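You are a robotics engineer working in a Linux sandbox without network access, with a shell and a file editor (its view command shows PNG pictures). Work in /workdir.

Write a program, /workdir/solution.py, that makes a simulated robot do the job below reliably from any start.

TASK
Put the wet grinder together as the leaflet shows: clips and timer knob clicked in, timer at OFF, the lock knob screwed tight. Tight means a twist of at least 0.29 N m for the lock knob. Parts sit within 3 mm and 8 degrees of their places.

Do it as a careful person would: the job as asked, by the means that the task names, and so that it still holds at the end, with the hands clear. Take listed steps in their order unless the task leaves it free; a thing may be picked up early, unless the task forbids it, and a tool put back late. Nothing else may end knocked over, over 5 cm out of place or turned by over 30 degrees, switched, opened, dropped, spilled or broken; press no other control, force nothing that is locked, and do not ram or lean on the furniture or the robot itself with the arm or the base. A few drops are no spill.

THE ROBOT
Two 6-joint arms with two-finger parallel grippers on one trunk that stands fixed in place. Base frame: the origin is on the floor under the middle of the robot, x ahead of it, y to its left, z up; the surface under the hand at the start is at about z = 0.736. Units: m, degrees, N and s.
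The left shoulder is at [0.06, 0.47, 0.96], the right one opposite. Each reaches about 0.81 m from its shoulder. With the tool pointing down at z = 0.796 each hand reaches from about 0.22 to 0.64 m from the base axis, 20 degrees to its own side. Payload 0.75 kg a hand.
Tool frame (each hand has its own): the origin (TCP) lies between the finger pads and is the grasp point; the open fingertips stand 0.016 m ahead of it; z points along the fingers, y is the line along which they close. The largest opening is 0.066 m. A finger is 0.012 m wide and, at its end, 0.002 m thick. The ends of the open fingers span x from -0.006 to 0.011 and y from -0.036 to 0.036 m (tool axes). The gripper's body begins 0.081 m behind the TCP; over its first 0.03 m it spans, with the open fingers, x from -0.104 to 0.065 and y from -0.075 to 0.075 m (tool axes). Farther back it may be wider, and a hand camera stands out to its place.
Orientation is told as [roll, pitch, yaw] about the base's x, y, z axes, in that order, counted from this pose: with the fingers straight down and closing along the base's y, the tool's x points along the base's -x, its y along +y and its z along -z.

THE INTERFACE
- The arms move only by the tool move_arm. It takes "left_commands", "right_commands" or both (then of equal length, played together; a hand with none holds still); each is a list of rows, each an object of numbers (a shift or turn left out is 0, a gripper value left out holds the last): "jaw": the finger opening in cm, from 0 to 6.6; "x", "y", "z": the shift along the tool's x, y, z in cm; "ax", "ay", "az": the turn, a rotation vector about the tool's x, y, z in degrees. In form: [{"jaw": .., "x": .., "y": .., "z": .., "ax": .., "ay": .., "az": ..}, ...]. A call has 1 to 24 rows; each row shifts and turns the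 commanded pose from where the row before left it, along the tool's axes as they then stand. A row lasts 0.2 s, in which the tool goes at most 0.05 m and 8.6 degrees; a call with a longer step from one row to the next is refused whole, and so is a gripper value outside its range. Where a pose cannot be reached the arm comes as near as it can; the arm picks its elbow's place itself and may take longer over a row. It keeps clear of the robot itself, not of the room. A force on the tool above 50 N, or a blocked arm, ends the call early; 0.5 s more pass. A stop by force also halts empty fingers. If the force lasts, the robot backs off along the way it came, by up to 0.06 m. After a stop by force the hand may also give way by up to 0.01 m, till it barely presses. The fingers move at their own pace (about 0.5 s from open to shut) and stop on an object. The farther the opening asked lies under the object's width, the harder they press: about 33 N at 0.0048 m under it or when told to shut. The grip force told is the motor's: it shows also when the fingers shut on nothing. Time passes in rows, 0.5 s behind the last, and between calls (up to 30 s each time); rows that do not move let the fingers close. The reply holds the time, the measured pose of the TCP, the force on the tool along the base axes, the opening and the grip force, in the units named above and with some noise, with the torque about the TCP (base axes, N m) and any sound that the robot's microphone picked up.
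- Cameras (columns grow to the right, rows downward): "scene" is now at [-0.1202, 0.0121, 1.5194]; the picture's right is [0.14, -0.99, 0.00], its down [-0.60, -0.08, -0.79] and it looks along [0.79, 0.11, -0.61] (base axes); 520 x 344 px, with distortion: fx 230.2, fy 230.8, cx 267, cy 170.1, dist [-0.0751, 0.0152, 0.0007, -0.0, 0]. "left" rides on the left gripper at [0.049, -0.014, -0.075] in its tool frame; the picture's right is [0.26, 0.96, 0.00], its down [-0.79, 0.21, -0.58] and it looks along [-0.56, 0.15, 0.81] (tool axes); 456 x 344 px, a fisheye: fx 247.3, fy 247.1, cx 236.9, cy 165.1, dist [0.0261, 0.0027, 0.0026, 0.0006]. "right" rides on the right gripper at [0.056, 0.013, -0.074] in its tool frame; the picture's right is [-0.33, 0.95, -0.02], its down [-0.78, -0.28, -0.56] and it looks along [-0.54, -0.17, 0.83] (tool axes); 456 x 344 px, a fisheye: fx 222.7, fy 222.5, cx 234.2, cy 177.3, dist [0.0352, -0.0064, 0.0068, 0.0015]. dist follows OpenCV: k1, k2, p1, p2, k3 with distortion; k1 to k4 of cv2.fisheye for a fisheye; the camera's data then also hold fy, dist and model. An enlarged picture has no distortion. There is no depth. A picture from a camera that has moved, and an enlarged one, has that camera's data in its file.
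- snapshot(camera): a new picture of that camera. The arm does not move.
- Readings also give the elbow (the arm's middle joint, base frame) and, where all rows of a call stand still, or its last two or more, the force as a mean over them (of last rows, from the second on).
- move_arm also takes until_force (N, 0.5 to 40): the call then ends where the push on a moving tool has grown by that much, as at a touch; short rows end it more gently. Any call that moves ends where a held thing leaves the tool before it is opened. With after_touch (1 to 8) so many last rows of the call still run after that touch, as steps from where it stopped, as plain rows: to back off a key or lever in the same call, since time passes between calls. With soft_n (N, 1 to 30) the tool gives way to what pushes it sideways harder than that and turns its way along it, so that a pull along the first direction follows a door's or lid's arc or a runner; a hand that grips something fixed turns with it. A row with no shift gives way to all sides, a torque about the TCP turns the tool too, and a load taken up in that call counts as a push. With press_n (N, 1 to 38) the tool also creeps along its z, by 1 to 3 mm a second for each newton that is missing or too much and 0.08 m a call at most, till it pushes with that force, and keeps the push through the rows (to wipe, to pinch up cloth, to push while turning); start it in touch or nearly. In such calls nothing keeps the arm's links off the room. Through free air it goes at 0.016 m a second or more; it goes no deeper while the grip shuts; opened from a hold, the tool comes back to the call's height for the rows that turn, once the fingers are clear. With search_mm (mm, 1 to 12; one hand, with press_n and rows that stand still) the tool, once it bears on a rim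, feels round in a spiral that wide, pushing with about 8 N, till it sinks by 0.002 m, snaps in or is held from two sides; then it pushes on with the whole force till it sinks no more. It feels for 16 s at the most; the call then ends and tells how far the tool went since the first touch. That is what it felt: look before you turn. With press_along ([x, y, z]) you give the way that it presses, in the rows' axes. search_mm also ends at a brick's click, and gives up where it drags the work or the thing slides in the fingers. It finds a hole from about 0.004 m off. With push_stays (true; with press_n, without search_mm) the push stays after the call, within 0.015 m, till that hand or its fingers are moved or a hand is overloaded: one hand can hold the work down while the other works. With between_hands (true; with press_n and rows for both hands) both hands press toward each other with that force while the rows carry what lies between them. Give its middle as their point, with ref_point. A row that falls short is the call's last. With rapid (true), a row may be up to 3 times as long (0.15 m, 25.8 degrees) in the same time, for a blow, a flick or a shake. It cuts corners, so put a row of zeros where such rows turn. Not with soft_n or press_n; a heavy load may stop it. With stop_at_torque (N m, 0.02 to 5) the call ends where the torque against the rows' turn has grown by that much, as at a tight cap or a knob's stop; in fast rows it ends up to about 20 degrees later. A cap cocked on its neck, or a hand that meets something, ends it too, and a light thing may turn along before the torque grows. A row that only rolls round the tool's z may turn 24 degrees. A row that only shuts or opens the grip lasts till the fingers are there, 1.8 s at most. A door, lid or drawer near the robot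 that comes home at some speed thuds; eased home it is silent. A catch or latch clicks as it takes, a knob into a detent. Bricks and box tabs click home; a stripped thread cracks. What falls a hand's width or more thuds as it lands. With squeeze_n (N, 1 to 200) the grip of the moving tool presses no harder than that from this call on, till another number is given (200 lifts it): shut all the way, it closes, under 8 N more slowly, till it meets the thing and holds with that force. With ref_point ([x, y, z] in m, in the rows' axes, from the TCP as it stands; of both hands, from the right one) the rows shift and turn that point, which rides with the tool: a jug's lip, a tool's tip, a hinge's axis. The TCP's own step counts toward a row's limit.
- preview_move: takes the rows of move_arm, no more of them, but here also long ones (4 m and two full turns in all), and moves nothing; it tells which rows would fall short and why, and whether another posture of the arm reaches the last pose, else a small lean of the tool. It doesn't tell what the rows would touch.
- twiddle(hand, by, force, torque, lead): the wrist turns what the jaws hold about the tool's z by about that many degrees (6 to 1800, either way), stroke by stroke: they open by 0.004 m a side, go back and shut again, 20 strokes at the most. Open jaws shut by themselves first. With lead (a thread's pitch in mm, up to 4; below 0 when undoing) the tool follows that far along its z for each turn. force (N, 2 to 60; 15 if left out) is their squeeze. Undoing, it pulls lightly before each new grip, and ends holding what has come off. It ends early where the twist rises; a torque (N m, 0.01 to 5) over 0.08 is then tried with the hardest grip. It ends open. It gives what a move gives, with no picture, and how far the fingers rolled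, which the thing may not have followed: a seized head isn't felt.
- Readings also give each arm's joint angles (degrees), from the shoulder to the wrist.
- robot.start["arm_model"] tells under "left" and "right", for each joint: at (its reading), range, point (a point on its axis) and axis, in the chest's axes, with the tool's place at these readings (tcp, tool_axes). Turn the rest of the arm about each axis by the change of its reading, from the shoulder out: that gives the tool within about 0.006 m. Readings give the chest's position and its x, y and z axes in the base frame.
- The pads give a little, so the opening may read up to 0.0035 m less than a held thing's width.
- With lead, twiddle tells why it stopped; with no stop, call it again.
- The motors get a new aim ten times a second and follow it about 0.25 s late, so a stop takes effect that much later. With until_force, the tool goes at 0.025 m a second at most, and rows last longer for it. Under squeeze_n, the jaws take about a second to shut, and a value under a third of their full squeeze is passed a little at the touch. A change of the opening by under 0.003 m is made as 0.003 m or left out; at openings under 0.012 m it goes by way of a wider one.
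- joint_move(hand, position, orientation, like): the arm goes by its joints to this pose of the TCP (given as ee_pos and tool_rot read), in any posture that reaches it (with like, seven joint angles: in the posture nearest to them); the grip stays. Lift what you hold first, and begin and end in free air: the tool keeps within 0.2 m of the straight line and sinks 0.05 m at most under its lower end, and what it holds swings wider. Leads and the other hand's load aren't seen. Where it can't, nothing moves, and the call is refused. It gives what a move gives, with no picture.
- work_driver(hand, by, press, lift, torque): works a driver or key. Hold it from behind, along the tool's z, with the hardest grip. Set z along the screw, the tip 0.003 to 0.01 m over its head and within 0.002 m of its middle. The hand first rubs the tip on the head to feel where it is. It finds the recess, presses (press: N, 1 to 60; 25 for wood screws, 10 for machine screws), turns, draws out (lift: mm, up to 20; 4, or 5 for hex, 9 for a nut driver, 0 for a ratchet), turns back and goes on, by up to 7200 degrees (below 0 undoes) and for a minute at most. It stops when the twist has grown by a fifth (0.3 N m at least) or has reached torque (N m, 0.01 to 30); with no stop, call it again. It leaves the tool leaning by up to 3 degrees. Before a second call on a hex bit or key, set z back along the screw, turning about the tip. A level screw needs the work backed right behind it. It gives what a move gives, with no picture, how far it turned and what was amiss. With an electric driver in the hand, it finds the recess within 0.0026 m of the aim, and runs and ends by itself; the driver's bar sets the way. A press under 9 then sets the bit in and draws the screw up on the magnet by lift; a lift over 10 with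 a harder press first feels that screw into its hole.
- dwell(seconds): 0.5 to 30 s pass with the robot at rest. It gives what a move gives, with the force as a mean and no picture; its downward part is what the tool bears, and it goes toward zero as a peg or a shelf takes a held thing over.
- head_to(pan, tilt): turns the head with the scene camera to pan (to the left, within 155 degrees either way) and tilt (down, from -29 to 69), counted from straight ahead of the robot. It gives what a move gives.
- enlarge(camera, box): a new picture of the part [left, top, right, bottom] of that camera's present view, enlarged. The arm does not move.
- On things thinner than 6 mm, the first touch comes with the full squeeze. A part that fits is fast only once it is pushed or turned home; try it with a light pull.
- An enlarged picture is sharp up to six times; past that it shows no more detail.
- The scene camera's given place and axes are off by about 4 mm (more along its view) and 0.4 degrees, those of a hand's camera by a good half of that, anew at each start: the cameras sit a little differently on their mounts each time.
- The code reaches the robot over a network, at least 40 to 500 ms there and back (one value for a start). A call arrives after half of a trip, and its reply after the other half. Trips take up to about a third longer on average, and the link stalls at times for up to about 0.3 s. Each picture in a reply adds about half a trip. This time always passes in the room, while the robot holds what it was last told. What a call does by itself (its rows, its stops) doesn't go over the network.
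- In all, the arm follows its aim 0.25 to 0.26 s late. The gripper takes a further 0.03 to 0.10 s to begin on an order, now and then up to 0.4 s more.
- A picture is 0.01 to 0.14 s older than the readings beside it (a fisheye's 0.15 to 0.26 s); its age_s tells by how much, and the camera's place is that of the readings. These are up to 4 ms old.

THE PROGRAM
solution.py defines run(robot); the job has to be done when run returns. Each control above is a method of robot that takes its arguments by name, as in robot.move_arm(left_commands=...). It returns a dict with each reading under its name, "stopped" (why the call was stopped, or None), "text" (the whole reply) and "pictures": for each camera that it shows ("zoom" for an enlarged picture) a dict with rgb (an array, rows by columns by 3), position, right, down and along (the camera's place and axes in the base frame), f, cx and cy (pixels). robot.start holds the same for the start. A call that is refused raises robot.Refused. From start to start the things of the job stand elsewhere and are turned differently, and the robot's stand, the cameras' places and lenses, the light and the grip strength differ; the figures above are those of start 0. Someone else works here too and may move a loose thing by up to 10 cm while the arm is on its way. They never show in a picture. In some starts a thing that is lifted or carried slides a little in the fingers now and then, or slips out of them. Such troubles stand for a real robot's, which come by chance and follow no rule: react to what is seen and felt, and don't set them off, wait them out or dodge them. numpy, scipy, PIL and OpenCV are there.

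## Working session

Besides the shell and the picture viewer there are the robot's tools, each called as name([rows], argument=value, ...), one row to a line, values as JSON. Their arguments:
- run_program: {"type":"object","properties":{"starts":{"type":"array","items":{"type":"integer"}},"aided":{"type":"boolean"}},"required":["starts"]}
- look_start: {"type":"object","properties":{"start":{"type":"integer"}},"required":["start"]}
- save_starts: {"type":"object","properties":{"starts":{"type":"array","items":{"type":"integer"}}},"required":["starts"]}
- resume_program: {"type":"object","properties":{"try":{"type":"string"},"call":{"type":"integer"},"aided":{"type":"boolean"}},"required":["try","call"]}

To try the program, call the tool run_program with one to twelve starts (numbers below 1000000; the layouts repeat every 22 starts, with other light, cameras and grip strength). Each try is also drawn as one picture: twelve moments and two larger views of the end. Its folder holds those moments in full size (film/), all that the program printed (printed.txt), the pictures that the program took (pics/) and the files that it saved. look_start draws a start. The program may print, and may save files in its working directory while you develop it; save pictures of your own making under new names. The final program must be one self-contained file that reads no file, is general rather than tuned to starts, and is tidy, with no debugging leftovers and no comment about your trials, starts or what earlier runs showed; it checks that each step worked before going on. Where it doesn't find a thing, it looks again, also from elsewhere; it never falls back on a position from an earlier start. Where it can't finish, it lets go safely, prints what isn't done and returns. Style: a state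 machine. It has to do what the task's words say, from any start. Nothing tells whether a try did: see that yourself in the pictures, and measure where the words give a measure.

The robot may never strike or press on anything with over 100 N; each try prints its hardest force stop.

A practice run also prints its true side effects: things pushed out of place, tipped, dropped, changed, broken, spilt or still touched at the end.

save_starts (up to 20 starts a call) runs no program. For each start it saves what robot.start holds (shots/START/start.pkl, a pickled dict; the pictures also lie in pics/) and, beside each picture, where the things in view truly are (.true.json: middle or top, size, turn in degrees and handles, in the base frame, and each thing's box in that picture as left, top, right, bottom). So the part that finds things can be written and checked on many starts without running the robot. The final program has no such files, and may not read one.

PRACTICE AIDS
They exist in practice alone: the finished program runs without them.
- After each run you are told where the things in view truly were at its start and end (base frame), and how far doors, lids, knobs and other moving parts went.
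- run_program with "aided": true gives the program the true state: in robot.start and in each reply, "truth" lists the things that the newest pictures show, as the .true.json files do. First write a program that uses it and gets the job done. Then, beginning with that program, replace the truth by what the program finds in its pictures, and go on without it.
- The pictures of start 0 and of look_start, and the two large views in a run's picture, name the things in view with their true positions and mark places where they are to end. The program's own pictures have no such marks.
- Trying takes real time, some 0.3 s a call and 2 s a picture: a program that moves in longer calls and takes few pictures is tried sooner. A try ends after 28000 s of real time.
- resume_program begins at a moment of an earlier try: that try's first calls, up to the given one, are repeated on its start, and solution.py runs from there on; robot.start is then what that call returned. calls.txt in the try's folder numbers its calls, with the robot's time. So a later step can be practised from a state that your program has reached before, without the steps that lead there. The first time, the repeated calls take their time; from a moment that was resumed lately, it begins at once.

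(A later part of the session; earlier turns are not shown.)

```bash
cd /workdir && ls && cat /tmp/x.py && wc -l src/* solution.py
```

```text
dev
pics
runs
shots
solution.py
src
start0
tools
STOP=lambda s,p:False
   284 src/10_geometry.py
   187 src/20_models.py
   386 src/30_vision.py
   286 src/40_arm.py
   370 src/50_scene.py
   386 src/60_planner.py
   521 src/70_job.py
  2524 solution.py
  4944 total
```

```bash
cd /workdir && cat src/70_job*
```

```text
# ---------------------------------------------------------------- the job

PATIENCE = 10  # setbacks allowed for one part
LEVEL = np.array([1, 1, 1, 0, 0, 1])  # takes the tilt out of a twist
TIGHT = 0.4  # N m: the twist asked for, with a margin for the joints' friction


def note(*words):
    pass


class Job:
    """A state machine: each state is a method that does one step, checks it and returns the next state."""

    def __init__(self, robot):
        self.robot = robot
        self.belief = Belief()
        self.arms = [Arm(robot, side, self.belief) for side in ("left", "right")]
        self.scene = Scene(robot, self.belief, self.arms)
        self.planner = Planner(self.scene)
        self.todo = self.scene.parts[1:]
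        self.stage = self.survey  # the state from which the work is taken up again after a setback
        self.arm = self.plan = None
        self.bearing = None  # the pose of the hand that was chosen for setting the held part down
        self.spin = 0.0  # the turn that the cradle or the lock knob is to get
        self.setbacks = self.rounds = self.presses = self.pulls = 0

    @property
    def part(self):
        return self.todo[0]

    def run(self, state=None):
        state = state or self.survey
        while state and self.setbacks < PATIENCE + 4:
            try:
                state = self.step(state)
            except (Trouble, self.robot.Refused) as trouble:
                print(trouble)
                self.setbacks += 1
                state = self.recover
        print("Not put on: " + ", ".join(part.name for part in self.todo) if self.todo else "The grinder is put together.")

    def step(self, state):
        return state()

    # moves and looks that several states use

    @staticmethod
    def home(arm):
        return tool_pose((0.25, arm.sign * 0.44, 1.08), 0, 0)

    def use(self, arm):
        """Only one arm is over the table at a time."""
        if self.arm not in (None, arm):
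            self.travel(self.home(self.arm))
            self.arm.jump(self.arm.joints(self.home(self.arm)))
        self.arm = arm

    def travel(self, goal, jaw=None):
        way = self.planner.route(self.arm, goal)
        self.arm.follow(np.vstack([way, way[-1:]]), jaw=jaw, jaw_row=len(way) // 2)

    def rise(self, by=HOVER, **how):
        self.arm.slide(self.arm.above(self.arm.hand.world, by), **how)

    def look(self, *lead, view=None):
        """Looks from the working hand; tells whether the first of the given parts is where it was expected."""
        amiss = self.scene.look(self.arm, lead, view)
        return not any((self.scene.base if part.done else part) in amiss for part in lead[:1])

    def peer(self, target, distance, turn=0, tilt=5, spin=0):
        """Turns the working hand's camera on a place, if the arm reaches, and looks there for what is missing."""
        arm, camera = self.arm, self.arm.camera.T
        R = tool_pose(target, heading_of(target - arm.root[:3, 3]) + turn * DEG, tilt * DEG)[:3, :3] @ rot_z(spin * DEG)
        goal = arm.leaned(pose(target - R @ (camera[:3, 3] + distance * camera[:3, 2]), R), 35 * DEG)
        if leeway(arm.joints(goal)) > 0 and crowding(arm, goal, WIDEST, self.scene.obstacles()) == 0:
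            self.travel(goal, jaw=WIDEST)
            view = self.scene.eyes[arm].whole()
            self.look(view=view)
            if not spin:
                self.scene.search(self.scene.eyes[arm], view)

    def miss(self, goal):
        """Where the fingertips are against where a pose would have them."""
        return apply(self.arm.hand.world, FINGERTIP) - apply(goal, FINGERTIP)

    def settle(self, goal, tolerance=1.3 * MM, tries=3):
        for _ in range(tries):
            aim = self.arm.spared(goal)
            turn = np.linalg.norm(difference(aim, self.arm.hand.world)[3:])
            if np.linalg.norm(self.miss(aim) * [1, 1, 0.5]) < tolerance and turn < DEG:
                return
            self.correct(aim)

    def correct(self, goal):
        self.travel(goal) if self.arm.load > LIGHT else self.arm.slide(goal)

    def jolt(self):
        """After a touch, the base may have slid and the cradle turned."""
        self.belief.loosen(self.scene.base, spread((1, 1, 0), (0, 0, 0.4)))
        if self.scene.cradle.done:
            self.belief.loosen(self.scene.cradle, spread((0.3, 0.3, 0), (0.3, 0.3, 5)))

    def close_on(self, plan):
        """Comes down on a part from above, after a last look, and shuts the fingers on it."""
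        self.use(plan.arm)
        arm, part = plan.arm, plan.part
        clear = apply(part.world, part.cloud())[:, 2].max() + 12 * MM - apply(plan.hand, FINGERTIP)[2]
        for height in sorted({max(clear, HOVER), np.clip(clear, HOVER, 50 * MM)}, reverse=True):
            self.travel(plan.over(height), jaw=plan.width + PICK_GAP)
            if not self.scene.inspect(arm, part):
                part.lose()
                raise Trouble(f"the {part.name} is not where it was")
            if (np.abs(difference(part.world @ plan.grip, plan.hand)) > spread(30, (8, 8, 25))).any():
                raise Trouble(f"the {part.name} lies another way")
        self.settle(plan.over(HOVER), 4 * MM, 1)
        arm.slide(plan.over(0.5 * MM))
        self.grasp(plan)

    def grasp(self, plan):
        arm, part, goal = plan.arm, plan.part, plan.over(0)
        self.settle(goal, 1.5 * MM, 2)
        note("at grip", self.miss(goal) / MM)
        if np.linalg.norm(self.miss(goal)) < 4.5 * MM:
            arm.set_jaw(0)
            note("width", arm.width / MM, plan.width / MM)
            if -5 * MM < arm.width - plan.width < 3 * MM:
                return
        part.lose()
        raise Trouble(f"the fingers did not get hold of the {part.name}")

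    def check_held(self):
        if abs(self.arm.width - self.plan.width) > 6 * MM:
            self.arm.held, self.stage = None, self.choose
            self.part.lose()
            raise Trouble(f"the {self.part.name} has slipped out of the fingers")

    def look_at_held(self):
        """Sees where the grinder stands and how the part lies in the fingers; tells whether that could be made out."""
        arm, part, scene = self.arm, self.part, self.scene
        self.check_held()
        eye, lead = scene.eyes[arm], (part, part.seat.parent)
        view = eye.whole()
        self.belief.loosen(arm.grip, spread((1.2, 0.2, 1.2), (1, 1 if part.name == "clip" else 4, 1)))
        amiss = scene.look(arm, lead, view)
        if part in amiss:
            self.belief.loosen(arm.grip, spread((5, 0.3, 5), (4, 15, 4)))
        if scene.base in amiss:
            scene.check_base()
        if part in amiss or scene.base in amiss:
            amiss = scene.look(arm, lead, view)
        if part.name == "clip" and part not in amiss:
            self.belief.loosen(arm.grip, spread((0.5, 0.1, 0.5), (0.3, 2, 0.3)))
            self.look(part, view=eye.close_up(part.middle, 0.035))
        return part not in amiss

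    def destination(self):
        """The held part's seat, a little aside after a failed try. A clip is to lean on its stone and not away."""
        part = self.part
        lean = pose((-0.5 * MM, 0, 0)) @ about(0.012 * UP, rot_y(-3 * DEG)) if part.name == "clip" else np.eye(4)
        return shifted(part.seat.world @ lean, 0.9 * MM * rot_z(2.4 * self.setbacks)[0] * (self.setbacks > 1))

    def placing(self, where):
        """The hand's pose, with the least turn from the chosen one, that brings the held part to a pose."""
        poses = where @ self.part.sized(self.part.kind.alike) @ self.arm.hand.seen_from(self.part)
        return poses[np.argmax((poses[:, :3, :3] * self.bearing[:3, :3]).sum((1, 2)))]

    def let_go(self, place):
        """Leaves the held part at a place and looks whether it stays there."""
        arm, part = self.arm, self.part
        doubt = spread((1.5, 0.5, 0.7), 1) if part.name == "clip" and place is part.seat else spread(1.5, 2)
        self.belief.put(part, place.parent, nudged(place.T, part.offset(place) * LEVEL), doubt)
        if part.mass < HEAVY:
            arm.relax()
        arm.held, self.stage = None, self.choose
        arm.follow(arm.q[None], jaw=self.plan.width + RELEASE_GAP, free=False)
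        self.jolt()
        for _ in range(2):
            self.rise()
            if self.look(part, place.parent):
                return
        part.lose()

    def lower(self, goal, room, step):
        """Lowers the held part to a pose, wiggling a light one where it catches; tells whether it got there."""
        arm, ring = self.arm, Round.spokes(1, 0.8)
        for attempt in range(2 if arm.load > LIGHT else 3):
            if attempt and arm.load < LIGHT:
                touching = shifted(goal, (self.miss(goal)[2] - MM) * UP)
                arm.push(np.array([arm.joints(shifted(touching, 0.7 * MM * attempt * way)) for way in ring]), attempt * ring - UP)
            arm.push(arm.line(shifted(goal, -2 * MM * UP), step), -2 * UP)
            note("insert", attempt, self.miss(goal) / MM, arm.force)
            if self.miss(goal)[2] < room:
                return True
        return False

    def skew(self):
        """How far the cradle is turned from where the leaflet shows it."""
        return self.scene.cradle.offset(self.scene.cradle.seat)[5]

    def swing(self, start, angle):
        """Postures that take the hand from a pose round the shaft."""
        hub = self.scene.base.point(SHAFT_TIP * MM * UP)
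        shares = eased(int(abs(angle) / (7 * DEG)) + 3)
        return np.array([self.arm.joints(about(hub, rot_z(share * angle)) @ start) for share in shares])

    def press(self, goal):
        """Presses down harder and harder till something snaps."""
        arm, before = self.arm, 4
        for force in (14, 21, 27, 32, 37, 42, 46):
            q = arm.joints(shifted(goal, self.miss(goal)[2] * UP))
            arm.push(np.array([q, q]), np.outer([(before + force) / 2, force], -UP))
            note("press", force, self.miss(goal) / MM, arm.force)
            before = force
            if arm.snapped or arm.aim is None or np.linalg.norm(arm.force) > 44 or np.linalg.norm(self.miss(goal)) > 9 * MM:
                break
        self.part.fast = arm.snapped
        arm.relax()

    # states: getting ready

    def survey(self):
        for arm in self.arms:
            self.scene.calibrate_camera(arm)
            arm.jump(arm.joints(self.home(arm)))
        self.scene.survey()
        self.planner.uneven = [stone.at for stone in self.scene.named("stone")]
        return self.calibrate

    def calibrate(self):
        """Learns how each hand truly stands against its readings from looks at the things on the table."""
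        scene, self.stage = self.scene, self.calibrate
        for arm in self.arms:
            self.use(arm)
            near = np.mean([p.at for p in scene.known(scene.base) if arm.sign * p.at[1] > 0] or [scene.sides[arm]], axis=0)
            top = scene.base.point(BASE_TOP * MM * UP) if scene.base.found else scene.sides[arm] * [1, 0, 1.1]
            for view in ((near, 0.33, 0, -10), (near, 0.3, 50, 20, 70), (near, 0.3, -50, 20, -70), (top, 0.32, 0, 10)):
                self.peer(*view)
        return self.pull_base if scene.base.found else self.finish

    def pull_base(self):
        """Draws the base by its shaft toward the table's edge, where the hands can reach down into the drum."""
        base, self.stage = self.scene.base, self.pull_base
        shift = self.planner.base_shift(0.012 * (self.pulls > 0)) if self.pulls < 8 else None
        plan = shift is not None and self.planner.pulling(shift, self.arm)
        if not plan:
            self.setbacks, self.stage = 0, self.choose
            return self.choose
        self.pulls += 1
        self.close_on(plan)
        self.tow(plan, shift)
        arm = self.arm
        arm.set_jaw(plan.width + 2 * PICK_GAP)
        self.jolt()
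        arm.slide(shifted(arm.hand.world, 0.02 * UP - 0.07 * arm.hand.world[:3, 2]), 25 * MM)
        if not self.look(base):
            raise Trouble("the base has not followed the hand")
        return self.pull_base

    def tow(self, plan, shift):
        """Draws the base step by step, and harder where it has lagged behind."""
        arm, base, reach, extra = self.arm, self.scene.base, 25 * MM, np.zeros(3)
        for _ in range(7):
            step = shift * min(1, reach / np.linalg.norm(shift))
            before, way = arm.tip(arm.hand.world), self.planner.towing(arm, step)
            if len(way) < 4:
                return
            arm.push(way, 12 * unit(step) + extra, gentle=True)
            note("force", arm.force, arm.q / DEG)
            arm.relax()
            after, lost = arm.tip(arm.hand.world), arm.width < plan.width - 5 * MM
            moved, lag = (after - before) * FLAT, (arm.tip(arm.pose_at(way[-1])) - after) * FLAT
            reach, extra = 25 * MM + np.linalg.norm(moved), np.clip(extra + 0.35 * lag / MM, -14, 14)
            base.T = shifted(base.T, moved / (1 + lost))
            self.belief.loosen(base, spread([4, 4, 0] + lost * np.abs(moved) / (3 * MM), (0, 0, 4)))
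            self.look(base)
            note("pulled", arm.side, step / MM, moved / MM, extra, yaw_of(base.world) / DEG)
            shift = self.planner.base_shift(0.008)
            if shift is None or lost:
                return

    # states: one part after the other

    def choose(self):
        """Decides what the next part of the leaflet needs."""
        self.rounds, self.stage = self.rounds + 1, self.choose
        if not self.todo or self.rounds > 3 * PATIENCE or self.setbacks > PATIENCE:
            return self.finish
        part = self.part
        if not part.found:
            return self.find
        if part.seated() and self.presses < 2:
            return {"clip": self.click, "timer knob": self.click, "lock knob": self.screw}.get(part.name, self.tick_off)
        if part.name == "sleeve" and abs(self.skew()) > 4 * DEG:
            self.spin = -self.skew()
            return self.turn_cradle
        taken = [other.seat.T for other in self.scene.named(part.name) if other.done]
        plans = []
        for T in part.sized(part.kind.seats):
            if not any(np.allclose(T, other, atol=0.01) for other in taken):
                part.seat = Frame(T, self.scene.named(part.kind.on)[0])
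                plans.append(self.planner.plan(part))
        self.plan = plan = self.planner.cheapest(plans, f"no hold brings the {part.name} to its place")
        part.seat, self.spin = plan.seat, plan.spin
        note("plan", part.name, plan.arm.side, plan.cost, 180 - tilt_of(plan.hand) / DEG, plan.stopover is not None, plan.spin / DEG)
        return self.turn_cradle if plan.spin else self.pick

    def find(self):
        """Looks for a missing part, first from the head and then from the hands."""
        scene, part = self.scene, self.part
        self.use(None)
        scene.check_base()
        scene.search(scene.head, scene.overview())
        for k, target in enumerate(scene.hiding_places(part)):
            if part.found:
                return self.choose
            self.use(self.arms[int(target[1] < scene.base.at[1])])
            self.peer(target, 0.32, 40 * ((k + self.setbacks) % 3 - 1), 10)
        if not part.found:
            raise Trouble(f"the {part.name} is not to be seen")
        return self.choose

    def turn_cradle(self):
        """Turns the cradle by its hub."""
        cradle = self.scene.cradle
        plan = self.planner.stroke(cradle, self.spin, self.arm)
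        note("stroke", plan.arm.side, self.spin / DEG, plan.spin / DEG, 180 - tilt_of(plan.hand) / DEG)
        self.close_on(plan)
        arm = self.arm
        before = arm.hand.world
        arm.push(self.swing(plan.over(0), plan.spin + np.sign(plan.spin) * DEG), 0)
        cradle.T = cradle.T @ pose(R=rot_z(yaw_of(arm.hand.world @ inverse(before))))
        arm.set_jaw(plan.width + PICK_GAP)
        self.rise()
        self.jolt()
        self.look(cradle)
        note("turned", self.skew() / DEG)
        return self.choose

    def pick(self):
        plan, part = self.plan, self.part
        self.close_on(plan)
        arm = self.arm
        planned = part.seen_from(arm.hand) @ plan.grip
        slid = pose((apply(planned, FINGERTIP) - FINGERTIP) * [1, 0, 1], rot_y(difference(planned, np.eye(4))[4]))
        self.belief.put(arm.grip, arm.hand, pose(FINGERTIP), spread((1, 0.4, 1), 1.5))
        self.belief.put(part, arm.grip, slid @ pose(-FINGERTIP) @ inverse(plan.grip), spread(0, 0))
        arm.held, arm.snapped, part.fast, plan.hand, self.presses = part, False, False, arm.hand.world, 0
        self.stage = self.carry
        self.rise(free=arm.load < LIGHT)
        self.check_held()
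        return self.carry

    def carry(self):
        arm, part = self.arm, self.part
        if self.plan.stopover is not None:
            return self.set_aside
        self.bearing = self.planner.placing(arm, part.seat.world, part.entry + 7 * MM)
        if self.bearing is None:
            return self.put_back
        if part.name == "lock knob":
            _, self.bearing, self.spin = self.planner.arc(arm, self.bearing, part.seat.at, -np.pi)
        goal = arm.above(self.bearing, self.planner.rise(part))
        self.travel(arm.leaning(arm.tip(goal), 1.5 * DEG * arm.load) @ goal)
        return self.align

    def set_aside(self):
        """Lays the part down where it can be taken in a better hold or by the other hand."""
        arm, table, where = self.arm, self.scene.table, self.plan.stopover
        self.bearing = self.planner.placing(arm, where, HOVER)
        if self.bearing is None:
            return self.put_back
        self.travel(arm.above(self.bearing, 20 * MM))
        self.look_at_held()
        arm.push(arm.line(shifted(self.placing(where), -1.5 * MM * UP), 6 * MM), -UP)
        self.let_go(Frame(inverse(table.world) @ where, table))
        return self.choose

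    def align(self):
        """Brings the held part exactly over its seat."""
        arm, part, self.stage = self.arm, self.part, self.align
        self.belief.loosen(self.scene.base, spread((0.3, 0.3, 0.1), (0, 0, 0.2)))
        if part.shape.reach > 0.12:
            self.scene.check_base()
        for _ in range(4):
            if not self.look_at_held() or self.planner.placing(arm, part.seat.world, 0) is None:
                return self.put_back
            goal = arm.above(self.placing(self.destination()), part.entry + 7 * MM)
            twist = difference(goal, arm.hand.world)
            note("align", twist / spread(1, 1), difference(self.arm.grip.T, pose(FINGERTIP)) / spread(1, 1))
            if (np.abs(twist) < spread((4, 4, 12), 4.5)).all():
                break
            self.correct(arm.spared(goal))
        self.settle(goal, (1 + 0.5 * arm.load) * MM)
        return self.start_thread if part.name == "lock knob" else self.insert

    def insert(self):
        """Lowers the part into its seat. One that is well on its way and nearly there may slide the rest by itself."""
        arm, part = self.arm, self.part
        goal, long = self.placing(self.destination()), part.entry > 40 * MM
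        short = stop_short(arm, goal, arm.width + RELEASE_GAP, self.scene.obstacles(part), part.kind.slack)[1]
        on_shaft = long and self.lower(arm.above(goal, part.entry - 26 * MM), 10 * MM, 5 * MM)
        down = (on_shaft or not long) and self.lower(shifted(goal, short * UP), 4 * MM, (5 + 4 * long) * MM)
        if not down and self.miss(goal)[2] > min(part.entry - 14 * MM, 0.05 + arm.load):
            arm.push(arm.line(arm.spared(arm.above(goal, part.entry + 7 * MM)), 6 * MM), 0)
            raise Trouble(f"the {part.name} does not go into its place")
        if part.name == "timer knob":
            self.press(goal)
        return self.release

    def start_thread(self):
        """Sets the lock knob on the shaft and gives it a first turn, in which it finds the thread."""
        arm, part = self.arm, self.part
        goal = shifted(self.placing(self.destination()), (part.entry - 3 * MM) * UP)
        arm.push(arm.line(goal, 4 * MM), -4 * UP)
        arm.push(self.swing(goal, self.spin), -3 * UP)
        self.jolt()
        self.look_at_held()
        note("thread", part.offset(part.seat) / spread(1, 1))
        if part.offset(part.seat)[2] > part.entry - 2.2 * MM:
            self.rise(15 * MM)
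            raise Trouble("the lock knob does not find the thread")
        return self.release

    def release(self):
        part = self.part
        self.let_go(part.seat)
        part.fast = self.arm.snapped
        note("seated", part.name, part.found, part.offset(part.seat) / spread(1, 1))
        return self.choose

    def click(self):
        """Presses a clip or the timer knob home with the shut fingertips."""
        part = self.part
        if part.fast:
            return self.tick_off
        plan = self.planner.pressing(part, self.arm)
        if plan.spin:
            self.spin = plan.spin
            return self.turn_cradle
        self.use(plan.arm)
        arm = self.arm
        arm.snapped, self.presses = False, self.presses + 1
        self.travel(plan.over(10 * MM), jaw=0)
        self.settle(plan.over(10 * MM))
        arm.push(arm.line(plan.over(-5 * MM), 5 * MM), -4 * UP)
        self.press(plan.over(-3 * MM))
        self.rise(jaw=0.04, jaw_row=2, free=False)
        self.jolt()
        self.belief.loosen(part, spread(1, 1))
        if not (self.look(part, part.seat.parent) or part.fast):
            part.lose()
        note("clicked", part.fast, part.found, part.offset(part.seat) / spread(1, 1))
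        return self.tick_off if part.fast and part.name == "clip" else self.choose

    def screw(self):
        """Turns the lock knob, stroke by stroke, till it is down on the washer and the twist has risen."""
        part = self.part
        plan = self.planner.stroke(part, -2 * np.pi, self.arm)
        self.close_on(plan)
        arm, idle = self.arm, []
        for _ in range(int(9 * 2 * np.pi / abs(plan.spin))):
            start = plan.over(0)
            arm.push(self.swing(start, plan.spin), -3 * UP * (len(idle) < 2), stop_at_torque=TIGHT + 0.1)
            twist, turned = arm.torque[2], wrap(yaw_of(arm.hand.world @ inverse(start)) - plan.spin / 2) + plan.spin / 2
            arm.set_jaw(plan.width + PICK_GAP)
            self.jolt()
            self.belief.loosen(part, spread((0, 0, 1), 0))
            if not self.look(part):
                raise Trouble("the lock knob is not on the shaft")
            note("screw", turned / DEG, twist, part.offset(part.seat)[2] / MM)
            if twist > np.median(idle or 0.25) + TIGHT and part.offset(part.seat)[2] < 1.5 * MM:
                return self.tick_off
            idle.append(min(twist, 0.35))
            arm.follow(self.swing(about(part.at, rot_z(turned)) @ plan.over(0), -turned))
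            self.grasp(plan)
        raise Trouble("the lock knob does not get tight")

    def tick_off(self):
        part = self.todo.pop(0)
        part.done = True
        self.belief.put(part, part.seat.parent, nudged(part.seat.T, part.offset(part.seat) * [1, 1, 0, 0, 0, 1]),
                        spread((0.5, 0.5, 0.3), (0.3, 0.3, 1)))
        self.setbacks = self.rounds = self.presses = 0
        return self.choose

    # states: after a setback, and at the end

    def recover(self):
        arm = self.arm
        if arm and arm.held:
            self.check_held()
            self.scene.check_base()
            self.jolt()
            return self.stage if self.setbacks % 5 and self.setbacks < PATIENCE else self.put_back
        if arm:
            arm.set_jaw(min(arm.width + RELEASE_GAP, WIDEST))
            self.use(None)
        if self.scene.base.found:
            self.scene.check_base()
        return self.stage

    def put_back(self):
        """Sets the held part down on a free place, or else where it was taken."""
        arm, part, table, self.stage = self.arm, self.part, self.scene.table, self.put_back
        self.plan.stopover = self.planner.resting_place(arm)
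        if self.plan.stopover is not None:
            return self.set_aside
        self.travel(arm.above(self.plan.hand, 20 * MM))
        arm.push(arm.line(self.plan.hand, 5 * MM), -UP)
        self.let_go(Frame(part.seen_from(table), table))
        return self.choose

    def finish(self):
        self.use(None)


def run(robot):
    Job(robot).run()
```

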